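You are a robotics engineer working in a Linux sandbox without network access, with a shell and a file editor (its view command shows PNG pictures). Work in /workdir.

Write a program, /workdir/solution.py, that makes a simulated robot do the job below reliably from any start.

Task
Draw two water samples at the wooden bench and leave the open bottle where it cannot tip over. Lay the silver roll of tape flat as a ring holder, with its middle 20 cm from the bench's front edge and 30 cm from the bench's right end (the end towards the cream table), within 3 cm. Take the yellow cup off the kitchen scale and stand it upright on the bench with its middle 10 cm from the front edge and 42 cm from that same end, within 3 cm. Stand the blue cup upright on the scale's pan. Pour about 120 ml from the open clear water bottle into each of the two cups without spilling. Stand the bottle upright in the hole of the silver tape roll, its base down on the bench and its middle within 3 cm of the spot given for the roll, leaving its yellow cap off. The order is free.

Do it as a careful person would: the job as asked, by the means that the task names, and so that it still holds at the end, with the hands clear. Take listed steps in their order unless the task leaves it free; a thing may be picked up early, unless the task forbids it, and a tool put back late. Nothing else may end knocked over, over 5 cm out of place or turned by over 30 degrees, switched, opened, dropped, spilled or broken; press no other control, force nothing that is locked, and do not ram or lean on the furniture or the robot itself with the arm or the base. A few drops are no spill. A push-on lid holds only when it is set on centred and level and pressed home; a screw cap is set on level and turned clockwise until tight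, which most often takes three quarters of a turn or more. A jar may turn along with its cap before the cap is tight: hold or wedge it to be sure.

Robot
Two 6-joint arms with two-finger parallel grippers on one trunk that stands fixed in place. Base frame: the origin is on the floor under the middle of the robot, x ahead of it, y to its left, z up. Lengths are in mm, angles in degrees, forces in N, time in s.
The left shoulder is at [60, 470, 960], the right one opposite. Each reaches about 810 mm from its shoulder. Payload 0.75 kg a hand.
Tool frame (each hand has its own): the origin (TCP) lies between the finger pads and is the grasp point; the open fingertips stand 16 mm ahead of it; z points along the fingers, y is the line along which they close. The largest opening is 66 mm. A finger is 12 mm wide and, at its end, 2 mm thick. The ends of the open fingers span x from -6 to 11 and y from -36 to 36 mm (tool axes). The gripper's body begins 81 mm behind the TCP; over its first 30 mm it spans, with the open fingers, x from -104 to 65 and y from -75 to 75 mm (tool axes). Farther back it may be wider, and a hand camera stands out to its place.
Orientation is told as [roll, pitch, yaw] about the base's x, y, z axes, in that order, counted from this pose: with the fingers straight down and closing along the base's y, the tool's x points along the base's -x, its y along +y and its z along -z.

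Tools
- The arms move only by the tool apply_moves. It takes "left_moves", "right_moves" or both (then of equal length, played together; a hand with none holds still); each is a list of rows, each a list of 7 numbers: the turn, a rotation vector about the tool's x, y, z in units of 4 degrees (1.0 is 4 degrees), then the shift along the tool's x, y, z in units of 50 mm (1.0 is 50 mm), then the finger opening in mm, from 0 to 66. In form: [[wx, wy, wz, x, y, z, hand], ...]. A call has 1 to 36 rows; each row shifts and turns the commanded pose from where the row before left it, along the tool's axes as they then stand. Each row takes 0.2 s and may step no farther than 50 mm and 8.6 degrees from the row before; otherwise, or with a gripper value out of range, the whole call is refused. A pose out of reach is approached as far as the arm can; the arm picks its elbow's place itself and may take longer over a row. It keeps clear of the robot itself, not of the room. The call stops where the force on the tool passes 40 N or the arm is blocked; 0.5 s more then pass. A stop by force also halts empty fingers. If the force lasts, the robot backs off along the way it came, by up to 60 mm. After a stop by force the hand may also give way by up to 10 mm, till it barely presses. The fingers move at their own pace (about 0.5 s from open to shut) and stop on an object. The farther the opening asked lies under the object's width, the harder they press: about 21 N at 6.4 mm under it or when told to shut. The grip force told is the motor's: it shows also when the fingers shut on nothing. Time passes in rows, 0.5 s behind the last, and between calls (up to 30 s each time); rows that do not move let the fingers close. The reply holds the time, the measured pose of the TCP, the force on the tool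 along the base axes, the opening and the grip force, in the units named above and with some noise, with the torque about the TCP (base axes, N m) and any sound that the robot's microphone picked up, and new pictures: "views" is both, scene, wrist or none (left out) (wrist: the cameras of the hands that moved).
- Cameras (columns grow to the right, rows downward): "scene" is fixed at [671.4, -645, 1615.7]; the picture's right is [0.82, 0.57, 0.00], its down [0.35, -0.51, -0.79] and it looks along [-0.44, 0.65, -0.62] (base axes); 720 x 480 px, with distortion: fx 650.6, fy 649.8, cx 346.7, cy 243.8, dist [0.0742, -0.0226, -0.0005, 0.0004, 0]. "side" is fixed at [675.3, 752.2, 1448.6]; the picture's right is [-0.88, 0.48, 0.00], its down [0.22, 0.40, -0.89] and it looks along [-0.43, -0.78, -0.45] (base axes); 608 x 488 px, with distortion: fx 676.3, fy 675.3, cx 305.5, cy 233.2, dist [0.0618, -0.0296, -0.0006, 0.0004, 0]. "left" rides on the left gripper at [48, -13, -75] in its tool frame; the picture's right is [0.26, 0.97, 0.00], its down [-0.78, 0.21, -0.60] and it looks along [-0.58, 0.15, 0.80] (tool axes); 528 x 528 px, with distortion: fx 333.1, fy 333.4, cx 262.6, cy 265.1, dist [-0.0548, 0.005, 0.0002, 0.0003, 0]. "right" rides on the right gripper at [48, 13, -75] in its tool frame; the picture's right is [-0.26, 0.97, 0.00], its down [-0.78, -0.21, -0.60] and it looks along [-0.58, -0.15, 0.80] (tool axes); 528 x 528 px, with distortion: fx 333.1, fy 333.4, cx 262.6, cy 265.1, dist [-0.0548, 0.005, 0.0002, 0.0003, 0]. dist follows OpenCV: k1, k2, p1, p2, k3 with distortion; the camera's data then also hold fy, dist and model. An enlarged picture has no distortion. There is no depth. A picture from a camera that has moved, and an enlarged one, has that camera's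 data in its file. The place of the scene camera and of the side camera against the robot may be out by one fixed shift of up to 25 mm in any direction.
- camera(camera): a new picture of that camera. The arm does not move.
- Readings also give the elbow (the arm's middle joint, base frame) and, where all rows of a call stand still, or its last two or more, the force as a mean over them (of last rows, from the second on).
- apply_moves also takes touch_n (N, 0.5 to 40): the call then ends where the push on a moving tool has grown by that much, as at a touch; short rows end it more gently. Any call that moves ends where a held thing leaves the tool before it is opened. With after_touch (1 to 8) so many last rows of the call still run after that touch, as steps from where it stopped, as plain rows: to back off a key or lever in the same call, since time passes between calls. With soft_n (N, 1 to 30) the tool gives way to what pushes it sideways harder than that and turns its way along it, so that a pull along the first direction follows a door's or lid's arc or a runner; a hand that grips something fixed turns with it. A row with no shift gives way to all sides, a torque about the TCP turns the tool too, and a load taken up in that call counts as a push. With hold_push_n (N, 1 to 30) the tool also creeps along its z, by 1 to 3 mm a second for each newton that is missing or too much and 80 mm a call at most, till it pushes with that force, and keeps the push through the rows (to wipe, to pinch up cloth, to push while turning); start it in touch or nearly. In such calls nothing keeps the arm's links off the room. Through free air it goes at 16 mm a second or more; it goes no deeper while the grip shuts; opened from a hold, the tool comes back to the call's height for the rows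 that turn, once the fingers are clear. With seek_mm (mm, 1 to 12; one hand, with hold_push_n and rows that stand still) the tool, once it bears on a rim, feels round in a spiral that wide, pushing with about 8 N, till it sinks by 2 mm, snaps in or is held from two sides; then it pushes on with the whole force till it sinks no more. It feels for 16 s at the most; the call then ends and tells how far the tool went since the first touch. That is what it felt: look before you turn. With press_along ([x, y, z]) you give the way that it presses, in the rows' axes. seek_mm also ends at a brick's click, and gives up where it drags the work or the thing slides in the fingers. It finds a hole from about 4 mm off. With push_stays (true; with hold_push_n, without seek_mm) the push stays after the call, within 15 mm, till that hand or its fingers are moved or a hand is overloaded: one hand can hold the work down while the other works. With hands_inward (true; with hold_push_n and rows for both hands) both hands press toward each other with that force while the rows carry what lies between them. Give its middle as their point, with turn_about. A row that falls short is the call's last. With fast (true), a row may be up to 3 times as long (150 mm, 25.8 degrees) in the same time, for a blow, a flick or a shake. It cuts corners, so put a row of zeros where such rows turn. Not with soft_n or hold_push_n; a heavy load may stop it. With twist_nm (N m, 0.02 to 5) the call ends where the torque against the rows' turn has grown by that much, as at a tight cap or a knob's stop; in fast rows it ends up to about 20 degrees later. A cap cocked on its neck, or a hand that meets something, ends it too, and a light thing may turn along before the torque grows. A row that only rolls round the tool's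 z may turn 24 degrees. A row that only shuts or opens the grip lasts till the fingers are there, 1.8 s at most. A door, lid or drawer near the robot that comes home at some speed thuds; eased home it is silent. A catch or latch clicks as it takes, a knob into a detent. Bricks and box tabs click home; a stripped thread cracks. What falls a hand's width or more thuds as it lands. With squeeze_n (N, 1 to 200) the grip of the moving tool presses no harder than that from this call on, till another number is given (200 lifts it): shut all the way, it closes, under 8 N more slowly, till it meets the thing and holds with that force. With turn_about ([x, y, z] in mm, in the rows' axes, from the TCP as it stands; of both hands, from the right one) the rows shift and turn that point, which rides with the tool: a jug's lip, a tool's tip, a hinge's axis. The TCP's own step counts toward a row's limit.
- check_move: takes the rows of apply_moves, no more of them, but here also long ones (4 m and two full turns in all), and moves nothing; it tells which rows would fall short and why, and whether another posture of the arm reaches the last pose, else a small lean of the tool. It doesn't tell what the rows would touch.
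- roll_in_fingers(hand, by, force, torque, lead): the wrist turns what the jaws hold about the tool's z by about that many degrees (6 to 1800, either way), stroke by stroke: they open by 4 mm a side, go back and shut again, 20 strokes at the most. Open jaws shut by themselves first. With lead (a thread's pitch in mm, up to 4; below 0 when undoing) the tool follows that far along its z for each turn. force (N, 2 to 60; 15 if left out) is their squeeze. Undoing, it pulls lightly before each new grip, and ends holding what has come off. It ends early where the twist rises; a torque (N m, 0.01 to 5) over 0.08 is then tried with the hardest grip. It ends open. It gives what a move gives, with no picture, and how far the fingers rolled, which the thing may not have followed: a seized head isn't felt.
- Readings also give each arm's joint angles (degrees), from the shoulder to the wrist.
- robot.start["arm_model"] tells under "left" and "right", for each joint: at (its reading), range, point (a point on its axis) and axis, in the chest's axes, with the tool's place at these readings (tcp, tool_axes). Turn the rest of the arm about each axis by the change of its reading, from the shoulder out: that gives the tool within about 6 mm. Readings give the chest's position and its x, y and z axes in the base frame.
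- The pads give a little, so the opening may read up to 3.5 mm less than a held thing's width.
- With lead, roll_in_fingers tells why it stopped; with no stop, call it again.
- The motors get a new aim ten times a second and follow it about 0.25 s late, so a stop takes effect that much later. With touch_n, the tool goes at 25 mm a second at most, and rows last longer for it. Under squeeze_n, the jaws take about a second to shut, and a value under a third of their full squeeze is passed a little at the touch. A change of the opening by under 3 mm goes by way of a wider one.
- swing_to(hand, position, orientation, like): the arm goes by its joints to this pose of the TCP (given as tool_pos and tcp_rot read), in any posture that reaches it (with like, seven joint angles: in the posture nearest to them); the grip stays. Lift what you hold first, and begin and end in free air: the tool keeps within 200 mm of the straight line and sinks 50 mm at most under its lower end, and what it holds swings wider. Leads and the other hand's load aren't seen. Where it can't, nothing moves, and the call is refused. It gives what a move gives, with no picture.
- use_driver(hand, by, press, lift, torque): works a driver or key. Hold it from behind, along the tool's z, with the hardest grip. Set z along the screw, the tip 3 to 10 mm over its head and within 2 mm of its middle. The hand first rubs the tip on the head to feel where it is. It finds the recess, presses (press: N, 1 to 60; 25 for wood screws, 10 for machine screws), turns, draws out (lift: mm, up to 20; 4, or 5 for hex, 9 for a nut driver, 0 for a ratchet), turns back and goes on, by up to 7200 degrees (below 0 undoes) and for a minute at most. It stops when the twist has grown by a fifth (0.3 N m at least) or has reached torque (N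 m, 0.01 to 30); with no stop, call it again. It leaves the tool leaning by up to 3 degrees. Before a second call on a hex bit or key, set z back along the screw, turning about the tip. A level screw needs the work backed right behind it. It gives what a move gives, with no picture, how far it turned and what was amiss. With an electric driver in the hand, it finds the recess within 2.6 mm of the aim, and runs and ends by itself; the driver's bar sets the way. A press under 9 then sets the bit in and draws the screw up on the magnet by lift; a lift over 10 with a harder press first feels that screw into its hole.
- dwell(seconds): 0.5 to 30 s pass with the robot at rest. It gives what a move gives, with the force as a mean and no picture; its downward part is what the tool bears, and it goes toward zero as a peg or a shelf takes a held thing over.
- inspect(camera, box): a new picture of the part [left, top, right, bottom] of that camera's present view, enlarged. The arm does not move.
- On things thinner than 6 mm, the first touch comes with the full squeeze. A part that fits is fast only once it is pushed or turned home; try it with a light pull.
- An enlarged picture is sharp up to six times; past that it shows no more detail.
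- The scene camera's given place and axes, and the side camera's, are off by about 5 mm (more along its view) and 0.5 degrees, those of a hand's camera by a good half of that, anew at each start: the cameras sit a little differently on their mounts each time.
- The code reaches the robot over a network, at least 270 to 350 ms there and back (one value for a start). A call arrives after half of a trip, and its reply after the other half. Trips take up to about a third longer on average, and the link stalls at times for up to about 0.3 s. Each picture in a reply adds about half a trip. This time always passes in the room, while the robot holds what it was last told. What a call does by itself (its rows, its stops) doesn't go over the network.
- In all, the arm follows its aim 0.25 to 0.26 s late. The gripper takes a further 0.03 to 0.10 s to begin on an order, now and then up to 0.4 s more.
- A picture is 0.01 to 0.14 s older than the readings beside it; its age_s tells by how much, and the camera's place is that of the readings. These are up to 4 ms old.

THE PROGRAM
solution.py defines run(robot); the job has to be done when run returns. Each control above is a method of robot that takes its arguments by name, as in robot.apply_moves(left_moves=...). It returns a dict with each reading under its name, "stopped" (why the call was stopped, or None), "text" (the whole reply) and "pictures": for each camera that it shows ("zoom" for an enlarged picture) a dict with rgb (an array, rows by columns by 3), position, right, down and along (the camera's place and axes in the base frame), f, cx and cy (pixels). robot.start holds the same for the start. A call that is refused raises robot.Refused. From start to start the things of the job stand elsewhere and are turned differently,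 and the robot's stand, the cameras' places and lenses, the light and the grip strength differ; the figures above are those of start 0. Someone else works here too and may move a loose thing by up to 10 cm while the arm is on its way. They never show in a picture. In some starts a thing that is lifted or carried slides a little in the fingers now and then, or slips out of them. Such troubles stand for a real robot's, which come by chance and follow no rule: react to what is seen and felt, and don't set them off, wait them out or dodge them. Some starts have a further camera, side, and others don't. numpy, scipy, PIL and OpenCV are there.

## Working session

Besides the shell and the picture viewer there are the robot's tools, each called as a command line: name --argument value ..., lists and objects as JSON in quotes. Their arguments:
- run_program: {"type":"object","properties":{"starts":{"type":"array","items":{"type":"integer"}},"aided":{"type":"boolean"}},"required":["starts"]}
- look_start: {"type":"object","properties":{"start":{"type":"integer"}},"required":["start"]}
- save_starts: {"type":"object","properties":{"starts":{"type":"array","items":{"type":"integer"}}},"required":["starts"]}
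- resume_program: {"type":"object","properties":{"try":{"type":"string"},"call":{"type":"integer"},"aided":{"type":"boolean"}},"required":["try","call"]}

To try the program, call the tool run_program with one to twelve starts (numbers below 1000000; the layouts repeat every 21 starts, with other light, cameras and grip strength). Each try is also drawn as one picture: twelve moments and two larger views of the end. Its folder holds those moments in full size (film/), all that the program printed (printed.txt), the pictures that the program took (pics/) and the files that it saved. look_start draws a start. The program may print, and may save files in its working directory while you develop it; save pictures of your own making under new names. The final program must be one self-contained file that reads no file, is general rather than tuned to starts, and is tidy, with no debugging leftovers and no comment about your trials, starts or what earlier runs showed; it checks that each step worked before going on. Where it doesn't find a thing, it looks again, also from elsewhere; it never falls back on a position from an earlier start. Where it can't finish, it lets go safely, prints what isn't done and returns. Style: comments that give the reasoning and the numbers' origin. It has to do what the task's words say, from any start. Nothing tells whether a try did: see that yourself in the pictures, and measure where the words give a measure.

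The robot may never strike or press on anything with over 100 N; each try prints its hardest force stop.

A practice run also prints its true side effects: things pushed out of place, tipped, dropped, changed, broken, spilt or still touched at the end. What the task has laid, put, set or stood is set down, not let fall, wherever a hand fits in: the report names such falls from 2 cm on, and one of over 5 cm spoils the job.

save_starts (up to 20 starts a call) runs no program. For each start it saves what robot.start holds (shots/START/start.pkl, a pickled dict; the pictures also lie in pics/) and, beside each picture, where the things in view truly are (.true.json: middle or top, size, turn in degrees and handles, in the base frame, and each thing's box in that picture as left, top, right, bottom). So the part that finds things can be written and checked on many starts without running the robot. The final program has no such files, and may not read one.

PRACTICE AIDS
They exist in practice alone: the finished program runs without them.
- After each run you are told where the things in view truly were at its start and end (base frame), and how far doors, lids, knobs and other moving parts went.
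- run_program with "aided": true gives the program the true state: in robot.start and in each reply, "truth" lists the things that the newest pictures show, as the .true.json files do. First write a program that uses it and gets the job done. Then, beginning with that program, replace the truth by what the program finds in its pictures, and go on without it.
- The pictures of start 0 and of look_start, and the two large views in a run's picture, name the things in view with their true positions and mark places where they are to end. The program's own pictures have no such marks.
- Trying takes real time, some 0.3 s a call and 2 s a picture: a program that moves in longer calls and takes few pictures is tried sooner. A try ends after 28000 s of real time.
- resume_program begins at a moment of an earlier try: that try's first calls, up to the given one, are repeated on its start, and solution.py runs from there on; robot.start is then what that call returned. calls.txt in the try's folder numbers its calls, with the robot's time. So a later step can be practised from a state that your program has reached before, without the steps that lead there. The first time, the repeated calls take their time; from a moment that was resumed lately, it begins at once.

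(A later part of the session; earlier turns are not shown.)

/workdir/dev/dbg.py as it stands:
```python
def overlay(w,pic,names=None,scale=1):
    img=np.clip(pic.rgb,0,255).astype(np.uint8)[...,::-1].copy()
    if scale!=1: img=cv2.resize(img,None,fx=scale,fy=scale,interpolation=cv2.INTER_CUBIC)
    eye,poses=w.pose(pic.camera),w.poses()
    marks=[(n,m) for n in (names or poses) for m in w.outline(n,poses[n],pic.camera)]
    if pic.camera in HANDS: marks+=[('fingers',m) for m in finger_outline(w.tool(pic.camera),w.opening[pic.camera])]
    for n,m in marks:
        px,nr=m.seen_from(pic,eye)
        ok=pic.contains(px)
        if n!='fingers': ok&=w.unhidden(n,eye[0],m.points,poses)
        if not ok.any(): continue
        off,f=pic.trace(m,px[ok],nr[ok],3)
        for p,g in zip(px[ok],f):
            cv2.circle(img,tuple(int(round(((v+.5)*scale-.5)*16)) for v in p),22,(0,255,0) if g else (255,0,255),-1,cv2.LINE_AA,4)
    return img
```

```bash
cd /workdir/dev; cat p3_world.py
```

```text
# ---------------------------------------------------------------------------------------------
# What is where: one Kalman filter over the arms' errors, the cameras' errors and the things
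# ---------------------------------------------------------------------------------------------
HANDS = ("left", "right")
JOINT_PLAY = 0.15       # degrees that constant joint offsets leave unexplained
STANDING = np.array([1, 1, 0, 0, 0, 0.0])   # a round thing on a level support has two freedoms
IN_FINGERS = np.array([3, 2, 3, 2, 2.5, 2])     # how a thing may shift as the fingers shut
SLIDING = np.array([2, 0.3, 2, 0.7, 2, 0.3])    # afterward it moves mostly in the pads' plane
ORIGIN = np.zeros(3), np.eye(3)
REACHES = (12, 8, 5, 3, 3)      # how many pixels off an outline is sought, round by round
FAR_REACHES = (30, 20) + REACHES
MATCHED = 3.0           # pixels by which an outline matched as a whole may still be off
SHARED = 0.35           # how much of a point's error all the points of its mark have in common
LIKELY = 0.2            # share of an outline that must match before a place is tried out


def camera_pose(data):
    u, _, v = np.linalg.svd(np.array([data["right"], data["down"], data["along"]], float).T)
    return np.array(data["position"], float), u @ v


def read_pose(reply, hand):
    axes = Rotation.from_euler("xyz", reply[hand + "_tcp_rot"], degrees=True).as_matrix()
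    return np.array(reply[hand + "_tool_pos"], float), axes @ FINGERS_DOWN


class World:
    """The filter's state is a set of named blocks of six numbers, each a small correction."""

    def __init__(self, start):
        self.state, self.cov, self.slot = np.zeros(0), np.zeros((0, 0)), {}
        self.linkage = {hand: Linkage(start, hand) for hand in HANDS}
        self.joints, self.read, self.opening = {}, {}, {}
        self.anchor = {}    # the pose that each block of a camera or a thing corrects
        self.holder = {}    # the hand that a thing is in; its anchor is then in that hand's axes
        self.load = {hand: 0.0 for hand in HANDS}
        self.balance = {}
        for camera, data in start["pictures"].items():
            if camera in HANDS:
                self.anchor[camera] = compose(invert(read_pose(start, camera)), camera_pose(data))
                self.reset(camera, [2.5] * 3 + [0.25] * 3)
                self.reset((camera, "offsets"), [1.5, 2, 2, 3, 2.5, 3])
                self.reset((camera, "play"), [JOINT_PLAY] * 6)
                self.reset((camera, "give"), [0, 0.3, 0.3, 0.7, 0.7, 0.7])  # degrees per N m
                self.reset((camera, "base"), [1.5] * 3 + [0.15] * 3)
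            else:
                self.anchor[camera] = camera_pose(data)
                self.reset(camera, [13] * 3 + [0.4] * 3)
        self.note(start)

    def reset(self, key, spread):
        """Start a block anew, at zero and with this uncertainty."""
        if key not in self.slot:
            self.slot[key] = np.arange(len(self.state), len(self.state) + 6)
            self.state, self.cov = np.pad(self.state, (0, 6)), np.pad(self.cov, (0, 6))
        self.state[self.slot[key]] = 0
        self.cov[self.slot[key]] = self.cov[:, self.slot[key]] = 0
        self.loosen(key, spread)

    def loosen(self, key, spread):
        self.cov[self.slot[key], self.slot[key]] += np.square(spread)

    def block(self, key):
        return self.state[self.slot[key]]

    def note(self, reply):
        """Take over a reply's readings. The joints' play is forgotten as the arm moves on."""
        for hand in HANDS:
            joints = np.array(reply[hand + "_joint angles"])[Linkage.JOINTS]
            kept = math.exp(-norm(joints - self.joints.get(hand, joints)) / 40)
            play = self.slot[hand, "play"]
            self.state[play] *= kept
            self.cov[play] *= kept
            self.cov[:, play] *= kept
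            self.loosen((hand, "play"), JOINT_PLAY * math.sqrt(1 - kept * kept))
            self.joints[hand], self.read[hand] = joints, read_pose(reply, hand)
            self.opening[hand] = reply[hand + "_opening"]

    # ----- poses -----------------------------------------------------------------------------

    def joint_errors(self, hand, joints):
        """True minus read angles: offsets, play, and the give under the held weight."""
        errors = self.block((hand, "offsets")) + self.block((hand, "play"))
        if self.load[hand]:
            torque = self.linkage[hand].torque(joints, self.load[hand], own_weight=False)
            errors += self.block((hand, "give")) * torque
        return errors

    def base_error(self, hand):
        shoulder = self.linkage[hand].shoulder, np.eye(3)
        return compose(nudge(shoulder, self.block((hand, "base"))), invert(shoulder))

    def tool(self, hand):
        """Where the tool truly is."""
        forward, joints = self.linkage[hand].forward, self.joints[hand]
        true = forward(joints + self.joint_errors(hand, joints))[0]
        finer = compose(invert(forward(joints)[0]), self.read[hand])  # angles read only to 0.1
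        return compose(self.base_error(hand), compose(true, finer))

    def joints_for(self, hand, pose, near):
        """The joint readings at which the tool truly has this pose; None if out of reach."""
        joints = self.linkage[hand].inverse(compose(invert(self.base_error(hand)), pose), near)
        return None if joints is None else joints - self.joint_errors(hand, joints)

    def balls(self, hand, pose=None, opening=None):
        """Middles and radii of balls that cover an arm, now or at another pose of its tool."""
        pose = pose or self.tool(hand)
        finger = FINGER_BALLS + [0, (self.opening[hand] if opening is None else opening) / 2, 0, 0]
        local = np.vstack([finger, finger * [1, -1, 1, 1], BODY_BALLS,
                           np.r_[self.anchor[hand][0] - 5 * UP, HAND_CAMERA_R]])
        linkage = self.linkage[hand]
        joints = linkage.inverse(pose, 0)
        shoulder, _, elbow, wrist = linkage.forward(
            self.joints[hand] if joints is None else joints)[1][:4]
        links = np.vstack([np.linspace(elbow, shoulder, 4, False), np.linspace(wrist, elbow, 6)])
        return (np.vstack([pose[0] + local[:, :3] @ pose[1].T, links]),
                np.r_[local[:, 3], np.full(len(links), LINK_R)])

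    def knows(self, name):
        return name in self.anchor

    def carrier(self, name):
        return name if name in HANDS else self.holder.get(name)

    def local(self, name):
        if name in self.holder:     # it pivots about the pads
            return compose(nudge(ORIGIN, self.block(name)), self.anchor[name])
        return nudge(self.anchor[name], self.block(name))

    def pose(self, name):
        """The pose of a camera or a thing; a thing's origin is the middle of its foot."""
        hand = self.carrier(name)
        return compose(self.tool(hand), self.local(name)) if hand else self.local(name)

    def put(self, name, pose, spread):
        self.holder.pop(name, None)
        self.anchor[name] = pose
        self.reset(name, spread)

    def stand(self, name, place, spread):
        """Note a round thing as standing upright at a place, on the bench or on the scale."""
        self.put(name, (self.on_support(place), np.eye(3)), STANDING * spread)

    def take(self, name, hand):
        self.put(name, compose(invert(self.tool(hand)), self.pose(name)), IN_FINGERS)
        self.holder[name] = hand

    def on_support(self, places):
        """These places with the height of what lies under them."""
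        places = np.array(places, float)
        height = np.full(places.shape[:-1], BENCH_Z)
        if self.knows("scale"):
            middle, axes = self.pose("scale")
            local = (places[..., :2] - middle[:2]) @ axes[:2, :2]
            height += SCALE_H * (abs(local) < SCALE_HALF).all(-1)
        return np.concatenate([places[..., :2], height[..., None]], -1)

    def spot(self, name, local):
        """A place given in the bench's or the scale's own axes."""
        return self.on_support(compose(self.pose(name), (np.r_[local, 0], np.eye(3)))[0])

    def sensitivity(self, pose_of, name):
        """How a pose shifts and turns with each number of the state (6 rows)."""
        hand = self.carrier(name)
        keys = [name] + [(hand, part) for part in ("offsets", "play", "give", "base") if hand]
        before, rows = pose_of(name), np.zeros((6, len(self.state)))
        for i in np.concatenate([self.slot[key] for key in keys]):
            if self.cov[i, i] > 0:
                self.state[i] += 0.01
                after = pose_of(name)
                self.state[i] -= 0.01
                skew = after[1] @ before[1].T
                spin = np.degrees([skew[2, 1], skew[0, 2], skew[1, 0]])
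                rows[:, i] = np.r_[after[0] - before[0], spin] / 0.01
        return rows

    # ----- pictures --------------------------------------------------------------------------

    def picture(self, camera, data):
        """A balanced picture; a camera's balance comes from its first good view of the wood."""
        if camera in HANDS:
            self.read[camera] = compose(camera_pose(data), invert(self.anchor[camera]))
        if camera not in self.balance:
            raw = Picture(camera, data, np.ones(3))
            x, y = np.meshgrid(np.arange(250, 800, 8), np.arange(-500, 500, 8))
            pixels = raw.project(self.pose(camera), np.stack([x, y, 0 * x + BENCH_Z], -1))
            rgb = raw.sample(pixels)[raw.contains(pixels)]
            rgb = rgb[(rgb[:, 0] > 80) & (abs(rgb[:, 0] / (rgb[:, 2] + 1) - 1.52) < 0.35)]
            if len(rgb) < 300:
                return raw
            self.balance[camera] = WOOD / np.median(rgb, 0)
        return Picture(camera, data, self.balance[camera])

    def outline(self, name, pose, camera):
        eye = self.pose(camera)[0]
        if name in LOOSE:
            return round_outline(name, pose, eye, self.holder.get(name) == camera)
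        return scale_outline(pose) if name == "scale" else bench_outline(pose, eye)

    def unhidden(self, name, eye, points, poses):
        """Which points of a thing have no other thing in front of them."""
        free = np.ones(points.shape[:-1], bool)
        for other, pose in poses.items():
            if other != name and other in SOLIDS:
                free &= ~behind(eye, points, pose, SOLIDS[other])
        return free

    def poses(self):
        return {name: self.pose(name) for name in LOOSE + ("scale", "bench") if self.knows(name)}

    def slopes(self, picture, name, points, normals, sensitivity):
        """How far points of a thing move along these normals: per mm, and with the state."""
        pose_of, name = (self.tool, picture.camera) if name == "fingers" else (self.pose, name)
        eye = self.pose(picture.camera)
        moved = picture.project(eye, points + 0.1 * np.eye(3)[:, None])
        pull = ((moved - picture.project(eye, points)) * normals).sum(-1).T / 0.1
        own, camera = (np.c_[pull, np.radians(np.cross(points - of(key)[0], pull))]
                       @ sensitivity(of, key)
                       for of, key in ((pose_of, name), (self.pose, picture.camera)))
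        return norm(pull), own - camera

    def match(self, picture, name, sensitivity):
        """Slide a thing's whole outline over a picture, if it may be too far off for tracing.

        Returns the shifts in pixels, how many points fit at each, and a shift's sensitivity.
        """
        eye, poses = self.pose(picture.camera), self.poses()
        middle = poses[name][0] + SOLIDS[name][-1][2] / 2 * poses[name][1][:, 2]
        if (middle - eye[0]) @ eye[1][:, 2] < 150:  # from close by, its shape changes as well
            return None
        rows = self.slopes(picture, name, np.array([middle] * 2), np.eye(2), sensitivity)[1]
        spans = np.minimum(3.5 * np.sqrt(np.diag(rows @ self.cov @ rows.T) + MATCHED ** 2), 100)
        if spans.max() < 1.5 * REACHES[0]:
            return None
        shifts = np.array(list(itertools.product(*(np.arange(-s, s, 3) for s in spans))))
        fitting = np.zeros(len(shifts))
        for mark in self.outline(name, poses[name], picture.camera):
            if mark.colour:
                pixels, normals = mark.seen_from(picture, eye)
                shown = mark.valid & self.unhidden(name, eye[0], mark.points, poses)
                fitting += picture.agreement(mark, pixels + shifts[:, None], normals, 4) @ shown
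        return shifts, fitting, rows

    def rough_in(self, pictures, names, sensitivity):
        """Bring outlines that are far off within reach of tracing.

        A single match may be false. So each takes the lead once and narrows the search for the
        others, and the lead with the most support wins.
        """
        matches = list(filter(None, (self.match(picture, name, sensitivity) for picture in pictures
                                     for name in names if name in LOOSE)))

        def led_by(first):
            support, step, cov = 0, np.zeros_like(self.state), self.cov
            for shifts, fitting, rows in matches[first:] + matches[:first]:
                weight = np.linalg.inv(rows @ cov @ rows.T + MATCHED ** 2 * np.eye(2))
                off = shifts - rows @ step
                score = fitting - (off @ weight * off).sum(1) / 2
                if score.max() > 8:     # fewer points fit by chance
                    gain = cov @ rows.T @ weight
                    step, cov = step + gain @ off[score.argmax()], cov - gain @ rows @ cov
                    support += score.max()
            return support, step

        if matches:
            self.state = self.state + best_of(map(led_by, range(len(matches))))[1]

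    def measure(self, picture, names, reach, sensitivity):
        """Trace the outlines in a picture: per name the offsets, their sensitivity and noise."""
        eye, poses = self.pose(picture.camera), self.poses()
        arms = [self.balls(hand) for hand in HANDS if hand != picture.camera]
        for name in names:
            if name == "fingers":
                if picture.camera not in HANDS or picture.camera in self.holder.values():
                    continue
                marks = finger_outline(self.tool(picture.camera), self.opening[picture.camera])
            else:
                marks = self.outline(name, poses[name], picture.camera)
            for mark in marks:
                pixels, normals = mark.seen_from(picture, eye)
                shown = picture.contains(pixels) & mark.valid
                if name != "fingers" and shown.any():
                    shown &= self.unhidden(name, eye[0], mark.points, poses)
                    for middles, radii in arms:
                        shown &= ~behind_balls(eye[0], mark.points, middles, radii)
                if not shown.any():
                    continue
                points, pixels, normals = mark.points[shown], pixels[shown], normals[shown]
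                # Near things are traced in steps of more than a pixel, to reach as far in mm.
                grain = np.clip(0.8 * picture.focal[0] / norm(points - eye[0]).mean(), 1, 5)
                offsets, found = picture.trace(mark, pixels, grain * normals, reach)
                covered = likeness("black", picture.sample((pixels - 2 * normals)[None]))[0] > 0.5
                pull, slope = self.slopes(picture, name, points, normals, sensitivity)
                # Neighbouring points err alike, so each counts for less than its own scatter.
                noise = 1.5 * np.hypot(0.4, mark.slack * pull) / grain
                # Blur and glare also widen or shift a mark as a whole.
                shared = SHARED * noise[:, None] * np.c_[np.ones(len(normals)), normals]
                yield (name, offsets[found], slope[found] / grain, noise[found], shared[found],
                       (found | ~covered).sum())

    def solve(self, pictures, names, reaches):
        """The best state for these pictures, its covariance, and per name (fitting, expected).

        The filter itself is left as it was.
        """
        prior = self.state.copy()
        cov, sensitivity = self.cov, functools.cache(self.sensitivity)
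        self.rough_in(pictures, names, sensitivity)
        tally = {name: np.zeros(2) for name in names}
        for reach in reaches:
            parts = [part for picture in pictures
                     for part in self.measure(picture, names, reach, sensitivity)]
            if not parts:
                break
            offsets, slope, noise = (np.concatenate([p[i] for p in parts]) for i in (1, 2, 3))
            wanted, left = offsets + slope @ (self.state - prior), offsets
            slope = np.c_[slope, block_diag(*(part[4] for part in parts))]
            before = block_diag(self.cov, np.eye(3 * len(parts)))
            for _ in range(3):      # reweighting: points far from the rest are other edges
                weight = 1 / (noise ** 2 * (1 + (left / np.maximum(noise, reach / 4)) ** 2))
                info = slope.T @ (slope * weight[:, None])
                cov = before @ np.linalg.inv(np.eye(len(before)) + info @ before)
                step = cov @ slope.T @ (weight * wanted)
                left = wanted - slope @ step
            self.state, cov = prior + step[:len(prior)], cov[:len(prior), :len(prior)]
            tally = {name: np.zeros(2) for name in names}
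            for name, offsets, _, noise, _, expected in parts:
                tally[name] += (abs(offsets) < 2 * noise).sum(), expected
        best, self.state = self.state, prior
        return best, (cov + cov.T) / 2, tally

    def fit(self, pictures, names=None, reaches=REACHES):
        """Update the filter from pictures. Returns the names seen and those missed in place."""
        names = list(names or self.poses())
        seen, missed = [], []
        while names:
            state, cov, tally = self.solve(pictures, names, reaches)
            share = {name: fitting / expected for name, (fitting, expected) in tally.items()
                     if expected >= 12}
            worst = min(share, key=share.get, default=None)
            if worst is None or share[worst] > 0.5:
                self.state, self.cov = state, cov
                seen = [name for name in share if tally[name][0] >= 16]
                break
            names.remove(worst)     # it is not where it was, and must not drag the rest along
            missed.append(worst)
        return seen, missed

    def realign(self, hand, pictures, names, witnesses):
        """Correct an arm's calibration that has settled on wrong edges; False if all fits badly.

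        The sign of it is that these things fit badly now, and that enough of them fit well once
        the arm is given room. A standing thing alone may just as well have been moved.
        """
        fitting, expected = sum(self.solve(pictures, names, REACHES)[2].values(), np.zeros(2))
        if expected < 25 or fitting > 0.65 * expected:
            return True
        before = self.cov.copy()
        self.loosen((hand, "offsets"), [1.5] * 6)
        for name in set(names) - set(self.holder):
            self.loosen(name, 4 * STANDING)
        state, cov, tally = self.solve(pictures, names, REACHES)
        good = [count for count, of in tally.values() if count >= max(16, 0.6 * of)]
        if len(good) >= witnesses and sum(good) > fitting + 0.2 * expected:
            self.state, self.cov = state, cov
            return True
        self.cov = before
        return fitting > 0.35 * expected

    def let_slide(self, name, picture):
        """Seek a held thing anew in its own hand's picture, which the arm's errors don't affect.

        It may have slid along its axis, deeper between the pads, or pivoted about them. The fit
        starts from each of these; the further one is from the old seat, the better it must fit.
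        The seat stays uncertain, for a fit to all cameras to follow. Returns whether it was found.
        """
        start, down = self.anchor[name], -self.local(name)[1][:, 2]
        moves = [np.r_[slide * down, 0, 0, 0] for slide in (0, -7, 7, 14, 21)]
        moves += [by * np.eye(6)[freedom] for freedom in (2, 4) for by in (-7, 7)]

        def seat(move):
            self.anchor[name] = compose(nudge(ORIGIN, move), start)
            state, _, tally = self.solve([picture], [name], (12, 6, 3, 3))
            rating = tally[name][0] - 2 * move.any() - norm(move) / 7
            return rating, self.anchor[name], state[self.slot[name]], tally[name]

        self.loosen(name, SLIDING)
        _, self.anchor[name], block, (fitting, expected) = best_of(map(seat, moves))
        found = fitting >= max(16, expected / 2)
        if found:
            self.state[self.slot[name]] = block
        return found

    def rate(self, name, pictures, places, axes, step):
        """For places a step apart, the share of a thing's outline that the pictures show."""
        poses, scores = self.poses(), []
        for picture in pictures:
            eye = self.pose(picture.camera)
            total, count = np.zeros(len(places)), 0
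            for mark in self.outline(name, (places, axes), picture.camera):
                if mark.colour:
                    distance = norm(mark.points - eye[0]).mean()
                    reach = np.clip(0.7 * step * picture.focal[0] / distance, 2.5, 12)
                    fit = picture.agreement(mark, *mark.seen_from(picture, eye), reach)
                    shown = mark.valid & self.unhidden(name, eye[0], mark.points, poses)
                    total, count = total + (fit * shown).sum(-1), count + mark.valid.sum(-1)
            scores.append(total / np.maximum(count, 30))    # a few points prove little
        return (np.max(scores, 0) + np.mean(scores, 0)) / 2

    def search(self, name, pictures, middle, span, step, yaws=(0,), height=None):
        """The rating and the pose of the best place within span of a middle."""
        def best_near(middle, span, step, yaw, count):
            x, y = (m + np.arange(-s, s + 0.1, step) for m, s in zip(middle, span * np.ones(2)))
            places = self.on_support(list(itertools.product(x, y)))
            if height is not None:
                places[:, 2] = height
            scores = self.rate(name, pictures, places, about_z(yaw), step)
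            for _ in range(count):
                best = scores.argmax()
                yield scores[best], places[best], yaw
                scores[norm(places - places[best]) < 3 * step] = -1

        # The grid is coarse enough to underrate the true place, so the best few are refined.
        peaks = [peak for yaw in yaws for peak in best_near(middle, span, step, yaw, 5)]
        peaks = sorted(peaks, key=lambda peak: -peak[0])[:5]
        score, place, yaw = best_of([next(best_near(place, step, step / 2, yaw, 1))
                                     for _, place, yaw in peaks])
        return score, (place, about_z(yaw))

    def find(self, name, pictures, span=None):
        """Seek a thing within span of its last place, or wherever the arms could work on it."""
        if name == "bench":
            score, pose = self.search(name, pictures, (270, -500), 160, 8, range(-12, 13, 4))
            spread = [20, 20, 0, 0, 0, 3]
        elif name == "scale":       # the task says that the yellow cup starts on it
            middle = self.pose("scale" if span else "yellow")[0]
            score, pose = self.search(name, pictures, middle, span or 80, 6, range(-90, 91, 6),
                                      BENCH_Z)
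            spread = [20, 20, 0, 0, 0, 4]
        elif span:
            score, pose = self.search(name, pictures, self.pose(name)[0], span, 5)
            spread = STANDING * 10
        else:
            height = BENCH_Z + SCALE_H if name == "yellow" and not self.knows("scale") else None
            score, pose = self.search(name, pictures, (450, -50), (260, 400), 6, height=height)
            spread = STANDING * 40
        if score > LIKELY:
            self.put(name, pose, spread)
        return score > LIKELY

    def locate(self, name, pictures, span=None):
        """Find a thing and fit its outline; if either fails, all is left as it was."""
        before = copy.deepcopy((self.state, self.cov, self.slot, self.anchor, self.holder))
        if self.find(name, pictures, span) and name in self.fit(pictures, [name])[0]:
            return True
        self.state, self.cov, self.slot, self.anchor, self.holder = before
        return False
```

```bash
cd /workdir/dev; cat build.py; cat calls.py; sed -n 100,125p ../runs/026_start444/calls.txt | cut -c1-200; grep -n "MISHAP\|STOPPED" ../runs/026_start444/log.txt | head -30
```

```text
#!/usr/bin/env python3
"""build.py [final | RUN UPTO]: writes ../solution.py"""
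import sys,glob,os
os.chdir('/workdir/dev')
def source(): return ''.join(open(f).read().rstrip('\n')+'\n\n\n' for f in sorted(glob.glob('p[0-9]*_*.py'))).rstrip('\n')+'\n'
def dev(conf=''): return source()+open('tail.py').read().replace('#DBG',open('dbg.py').read()).replace('#DEVCONF',conf)
if __name__=='__main__':
    a=sys.argv[1:]
    if a==['final']: s=source()
    elif a==['noside']: s=dev('DEV.update(noside=True)')
    elif a[:1]==['force']: s=dev('DEV.update(noside=True)' if a[2:] else '')+open(a[1]).read()
    elif len(a)==2: s=dev(f"DEV.update(replay='/workdir/runs/{a[0]}/calls.pkl',upto={a[1]})")
    else: s=dev()
    compile(s,'solution.py','exec'); open('../solution.py','w').write(s); print(len(s.splitlines()),'lines')
"""calls.py RUN N...: arguments and replies of logged calls"""
import sys,pickle,numpy as np
np.set_printoptions(precision=1,suppress=True,linewidth=200)
def load(p):
    o=[]
    with open(p,'rb') as f:
        while True:
            try:o.append(pickle.load(f))
            except EOFError:return o
if __name__=='__main__':
    L=load(f'/workdir/runs/{sys.argv[1]}/calls.pkl')
    for n in map(int,sys.argv[2:]):
        name,kw,r=L[n]; h=next((k[:-6] for k in kw if k.endswith('_moves')),'right'); rows=np.array(kw.get(h+'_moves',np.zeros((1,7))))
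        print(n,name,len(rows),'rows, shift',rows[:,3:6].sum(0)*50,'turn',rows[:,:3].sum(0)*4,'open',rows[-1,6],'| stopped',r.get('stopped'),'t',r.get('time_s'),r.get(h+'_tool_pos'),r.get(h+'_tcp_rot'),'F',r.get(h+'_ft_force'),r.get(h+'_opening'),r.get(h+'_finger_force'))
        print('   ',[l[:260] for l in r['text'].splitlines() if not l.startswith(('left_','right_','chest','time_s','truth'))][:4])
100 250.6 s apply_moves
101 252.3 s apply_moves
102 253.9 s apply_moves
103 256.6 s apply_moves
104 258.6 s apply_moves
105 263.5 s apply_moves
106 263.9 s inspect
107 264.5 s inspect
108 265.1 s camera
109 268.8 s inspect
110 272.2 s apply_moves
111 274.1 s apply_moves
112 275.9 s apply_moves
113 276.3 s inspect
114 276.8 s inspect
115 277.4 s camera
116 282.4 s apply_moves
117 284.3 s apply_moves
118 286.6 s apply_moves
119 289.6 s apply_moves
120 290.0 s inspect
121 290.6 s inspect
122 291.1 s camera
123 296.4 s apply_moves
124 296.8 s inspect
125 297.3 s inspect
160:115   276s MISHAP right the bottle has slipped
163:116   282s MISHAP right the right arm fell short
322:238   516s MISHAP right the bottle has slipped
```

```bash
cd /workdir/dev; python3 calls.py 026_start444 103 104 105 109 110 111 112 115 116 117 118; cat tail.py; cat force_a.py; sed -n 148,175p ../runs/026_start444/log.txt | cut -c1-220
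```

```text
103 apply_moves 9 rows, shift [-2.1 -0.2 24.6] turn [-0.3 -0.1 -0.6] open 66.0 | stopped None t 256.6 [511.8, -55.6, 1004.3] [30.0, -86.3, 4.9] F [-11.0, -11.4, 1.7] 66.0 0.0
    ["right joints allow a turn about the tool's z of: [180.0, -160.0]"]
104 apply_moves 5 rows, shift [0. 0. 0.] turn [0. 0. 0.] open 0.0 | stopped None t 258.6 [512.5, -55.5, 1004.6] [29.4, -86.5, 5.3] F [-6.3, -8.4, 3.8] 59.0 33.2
    ["right joints allow a turn about the tool's z of: [180.0, -160.0]"]
105 apply_moves 15 rows, shift [-162.4  -39.3   93.7] turn [ -2.6  -3.8 -20.2] open 66.0 | stopped None t 263.5 [377.2, 110.0, 1105.5] [2.2, -4.3, -52.7] F [-14.4, 16.9, -12.3] 66.0 0.2
    ["left joints allow a turn about the tool's z of: [170.0, -170.0]"]
109 inspect 1 rows, shift [0. 0. 0.] turn [0. 0. 0.] open 0.0 | stopped None t None None None F None None None
    ['3.30 times; it has an f, cx and cy of its own']
110 apply_moves 8 rows, shift [-52.7   0.3  -2.9] turn [ 0.2 -3.8  0.5] open 0.0 | stopped None t 272.2 [513.5, -55.7, 1032.1] [51.1, -87.5, -16.6] F [-1.6, -2.1, -10.5] 59.2 32.6
    ["right joints allow a turn about the tool's z of: [190.0, -160.0]"]
111 apply_moves 5 rows, shift [37.1 -0.5  0.6] turn [-0.1  4.  -0.8] open 0.0 | stopped None t 274.1 [513.6, -55.6, 1031.9] [49.0, -87.5, -14.3] F [0.5, -0.7, 6.5] 59.2 32.7
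    ["right joints allow a turn about the tool's z of: [190.0, -160.0]"]
112 apply_moves 5 rows, shift [11.1  0.5  0.1] turn [-0.2  1.3 -0.2] open 0.0 | stopped None t 275.9 [514.3, -56.5, 1031.5] [51.8, -87.3, -17.4] F [0.8, -1.5, 10.6] 59.2 32.3
    ["right joints allow a turn about the tool's z of: [190.0, -160.0]"]
115 camera 1 rows, shift [0. 0. 0.] turn [0. 0. 0.] open 0.0 | stopped None t None None None F None None None
    ['taken']
116 apply_moves 5 rows, shift [0. 0. 0.] turn [0. 0. 0.] open 66.0 | stopped None t 282.4 [514.3, -56.5, 1031.7] [52.3, -87.2, -17.9] F [-1.7, -1.6, -1.8] 65.7 0.0
    ["right hand out of reach, approached as far as the arm can: row 1 (row 1: the arm can't take that pose from this posture; short by 0.0 mm and 4.0 degrees)", "right joints allow a turn about the tool's z of: [190.0, -160.0]"]
117 apply_moves 5 rows, shift [0. 0. 0.] turn [0. 0. 0.] open 66.0 | stopped None t 284.3 [514.3, -56.4, 1031.8] [52.4, -87.2, -18.0] F [-1.7, -1.6, -0.6] 65.7 0.1
    ["right joints allow a turn about the tool's z of: [190.0, -160.0]"]
118 apply_moves 7 rows, shift [-19.8   0.6 -43.1] turn [-0.  -2.2  1.1] open 66.0 | stopped None t 286.6 [478.6, -77.2, 1012.8] [81.5, -87.4, -47.2] F [11.4, 10.3, -5.6] 65.7 0.0
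    ["right joints allow a turn about the tool's z of: [180.0, -160.0]"]


# ======================= development only =======================
import pickle, time, sys, os, traceback
np.set_printoptions(precision=1, suppress=True, linewidth=200)
DEV = dict(replay=None, upto=0, draw=True)
#DEVCONF
def _pack(r):
    r = dict(r)
    r['pictures'] = {c: dict(d, rgb=cv2.imencode('.png', d['rgb'])[1].tobytes()) for c, d in (r.get('pictures') or {}).items()}
    return r
def _unpack(r):
    r = dict(r)
    r['pictures'] = {c: dict(d, rgb=cv2.imdecode(np.frombuffer(d['rgb'], np.uint8), 1)) for c, d in r['pictures'].items()}
    return r
def load_log(path):
    out = []
    with open(path, 'rb') as f:
        while True:
            try: out.append(pickle.load(f))
            except EOFError: return out
class EndOfLog(BaseException): pass
class Rec:
    def __init__(self, robot, replay=None, upto=0, out='.'):
        self.real, self.n, self.out, self.t = robot, 0, out, 0
        self.old = load_log(replay)[:upto + 1] if replay else []
        self.Refused = robot.Refused if robot else type('Refused', (Exception,), {})
        self.start = _unpack(self.old[0][2]) if self.old else robot.start
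        if DEV.get('noside'): self.start = dict(self.start, pictures={c: d for c, d in self.start['pictures'].items() if c != 'side'})
        self.file = open(out + '/calls.pkl', 'wb') if robot else None
        self.save('start', {}, self.start)
        self.txt = open(out + '/log.txt', 'w')
    def save(self, name, kw, r):
        if self.file: pickle.dump((name, kw, _pack(r) if isinstance(r, dict) else r), self.file); self.file.flush()
    def __getattr__(self, name):
        def call(**kw):
            if self.n + 1 < len(self.old):
                self.n += 1
                oname, okw, r = self.old[self.n]
                if oname != name or okw.get('camera') != kw.get('camera'):
                    say('REPLAY DIVERGES', oname, name); raise EndOfLog
                if isinstance(r, str): self.save(name, kw, r); raise self.Refused(r)
                r = _unpack(r)
            elif self.real is None: raise EndOfLog
            else:
                try: r = getattr(self.real, name)(**kw)
                except self.Refused as e:
                    self.n += 1; self.save(name, kw, str(e)); say('REFUSED', name, e); raise
                self.n += 1
            self.save(name, kw, r)
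            self.t = r.get('time_s', self.t)
            for h in HANDS:
                if h + '_ft_force' in r: FORCE[h] = norm(np.array(r[h + '_ft_force']))
            if r.get('stopped'): say('STOPPED', r['stopped'])
            if r.get('sound') or 'icrophone' in r.get('text', '') or 'ound' in r.get('text', ''):
                say('TEXT', [l for l in r['text'].splitlines() if 'ound' in l or 'icrophone' in l])
            return r
        return call
REC = None; FORCE = {}
def say(*a): print(f'{REC.n:3d} {REC.t:5.0f}s', *a, file=REC.txt, flush=True)
def brief(v):
    if isinstance(v, Arm): return v.hand
    if isinstance(v, Picture): return v.camera
    if isinstance(v, tuple) and len(v) == 2 and isinstance(v[1], np.ndarray) and v[1].shape == (3, 3):
        z = v[1][:, 2]; return f'{np.round(v[0])}y{heading(z):.0f}d{-math.degrees(math.asin(np.clip(z[2],-1,1))):.0f}'
    if isinstance(v, (list, tuple)): return '[' + ','.join(map(brief, v[:6])) + ']'
    if isinstance(v, (float, np.floating)): return f'{v:.2f}'
    return str(v)
def spy(cls, name, after=None, before=False):
    f = getattr(cls, name, None)
    if f is None: return
    def g(self, *a, **k):
        if before: say('>>', name, *map(brief, a))
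        r = f(self, *a, **k)
        if after: after(self, r, *a, **k)
        return r
    setattr(cls, name, g)
#DBG
def _fit(w, r, pictures, names=None, *a):
    held = ' '.join(f'{n}@{w.local(n)[0]} foot{w.pose(n)[0]} lean{lean(w.pose(n)[1]):.1f}' for n in w.holder if n in r[0])
    one = f'{names[0]}={w.pose(names[0])[0]}' if names and len(names) == 1 and names[0] != 'fingers' else ''
    say('  fit', brief(pictures), 'seen', ','.join(r[0]), *(['MISSED', r[1]] if r[1] else []), one, held)
    if DEV['draw']:
        os.makedirs(REC.out + '/ov', exist_ok=True)
        for p in pictures: cv2.imwrite(f'{REC.out}/ov/{p.n:03d}_{p.camera}.jpg', overlay(w, p), [1, 85])
def _err(a, pose):
    p, R = a.pose(); return f'err{(p - pose[0]) @ R} {norm(turn_between(R, pose[1])):.1f}deg q{a.world.joints[a.hand].round().astype(int)} F{FORCE.get(a.hand, 0):.0f}'
spy(World, 'picture', lambda w, r, *a: setattr(r, 'n', REC.n))
spy(World, 'fit', _fit)
TALLIES = []
spy(World, 'solve', lambda w, r, *a: TALLIES.append(r[2]))
def _tal(t): return ','.join(f'{n[:2]}{a:.0f}/{b:.0f}' for n, (a, b) in t.items() if b)
_realign = World.realign
def realign(w, hand, pictures, names, witnesses):
    TALLIES.clear(); s0 = w.state; p0 = w.tool(hand)[0]
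    r = _realign(w, hand, pictures, names, witnesses)
    say('  check', hand, brief(pictures), ' -> '.join(map(_tal, TALLIES)), '' if r else 'BAD', '' if norm(w.tool(hand)[0] - p0) < 0.01 else f'REALIGNED {w.tool(hand)[0] - p0}')
    return r
World.realign = realign
_slide = World.let_slide
def let_slide(w, name, picture):
    TALLIES.clear(); r = _slide(w, name, picture)
    say('  seat', name, ' '.join(f'{t[name][0]:.0f}' for t in TALLIES), f'of {TALLIES[0][name][1]:.0f}', '' if r else 'UNSEATED'); return r
World.let_slide = let_slide
spy(World, 'search', lambda w, r, name, *a, **k: say('  search', name, brief(r[0]), brief(r[1][0])))
spy(Arm, 'move', lambda a, r, *p, **k: say('  move', a.hand, brief(p[-1]), _err(a, p[-1])))
spy(Arm, 'roll', lambda a, r, by, sp: say('  roll', round(by,2), 'q', a.world.joints[a.hand], a.pose()[0]))
spy(Arm, 'swing', lambda a, r, p, *n: say('  swing', a.hand, brief(p), _err(a, p)))
spy(Arm, 'grip', lambda a, r, o: say('  grip', a.hand, o, '->', a.world.opening[a.hand]))
for _n in ('put', 'straddle', 'reach_round_bottle', 'pour', 'lower', 'release', 'holster', 'recover', 'withdraw', 'give_up'): spy(Job, _n, before=True)
for _n in ('plan_pinch', 'choose_pinch', 'plan_pour', 'best_yaw', 'route', 'weigh'): spy(Job, _n, (lambda n: lambda j, r, *a, **k: say(' ', n, '->', brief(r)))(_n))
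spy(Mishap, '__init__', lambda m, r, h, words: say('MISHAP', h, words))
spy(Job, '__init__', lambda j, r, *a: globals().update(JOB=j))
_run = run
def run(robot, out='.'):
    global REC
    REC = Rec(robot, DEV['replay'], DEV['upto'], out)
    t0 = time.process_time()
    try: _run(REC)
    except EndOfLog: pass
    except Exception:
        say(traceback.format_exc()); print(traceback.format_exc()[-600:])
    w = JOB.world
    say('END cpu', round(time.process_time() - t0), *(f'{n}{p[0]}' for n, p in w.poses().items()))
    for h in HANDS: say(h, 'mount', w.block(h), 'off', w.block((h, 'offsets')), 'give', w.block((h, 'give')), 'base', w.block((h, 'base')))

USUAL_HAND.update(yellow='right')
_bring = Job.bring
def bring(self, name, spot):
    if not hasattr(self, 'aside'):
        self.put('bottle', ('bench', (270, 440)))
        self.aside = True
        return
    return _bring(self, name, spot)
Job.bring = bring
108   264s   check left [left] ye45/48,bl8/8,sc40/43,be2/2  
108   264s   fit [left,scene,side] seen tape,blue,bottle,scale,bench  bottle@[102.4  -2.    9.5] foot[522.9 -64.3 900.4] lean1.2
108   264s   search yellow 0.57 [449.2  68.1 918. ]
108   264s   fit [left,scene,side] seen yellow yellow=[448.9  68.3 918. ] 
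109   264s   fit [left] seen scale scale=[451.2  68.1 900. ] 
109   264s   weigh -> 45
110   272s   move right [ 517.  -66. 1018.]y34d4 err[-11.6  -0.6  -0.2] 1.5deg q[ 46  23 102  20 -36 -14] F11
111   274s   move right [ 517.  -66. 1018.]y34d4 err[-11.4  -0.6  -0.1] 1.4deg q[ 46  23 102  20 -36 -14] F7
112   276s   move right [ 517.  -66. 1018.]y34d4 err[-11.   -1.7  -0. ] 1.5deg q[ 46  23 102  20 -36 -14] F11
115   276s   seat bottle 17 15 30 31 43 8 18 13 20 of 64 
115   276s   check right [right]   
115   276s   fit [right,scene,side] seen tape,yellow,blue,bottle,scale,bench  bottle@[126.7  -1.   19.6] foot[526.7 -60.5 900.3] lean0.3
115   276s MISHAP right the bottle has slipped
115   276s >> recover right
115   276s >> release right
116   282s MISHAP right the right arm fell short
116   282s >> recover right
116   282s >> release right
117   284s   grip right 66.0 -> 65.7
118   287s   move right [ 487.  -86. 1030.]y33d3 err[19.   1.8 -0.8] 1.4deg q[ 48  20 113  20 -45 -11] F16
119   290s   move right [ 437. -119. 1055.]y33d3 err[20.   1.8 -1.2] 1.3deg q[ 50   9 125  23 -46 -14] F15
122   290s   check right [right] ye7/7,bo42/43  
122   290s   fit [right,scene,side] seen tape,yellow,blue,scale,bench  
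122   290s   search bottle 0.55 [526.7 -60.5 900. ]
122   290s   fit [right,scene,side] seen bottle bottle=[526.2 -60.5 900. ] 
122   290s >> pour yellow
122   290s >> reach_round_bottle
122   290s >> release right
```

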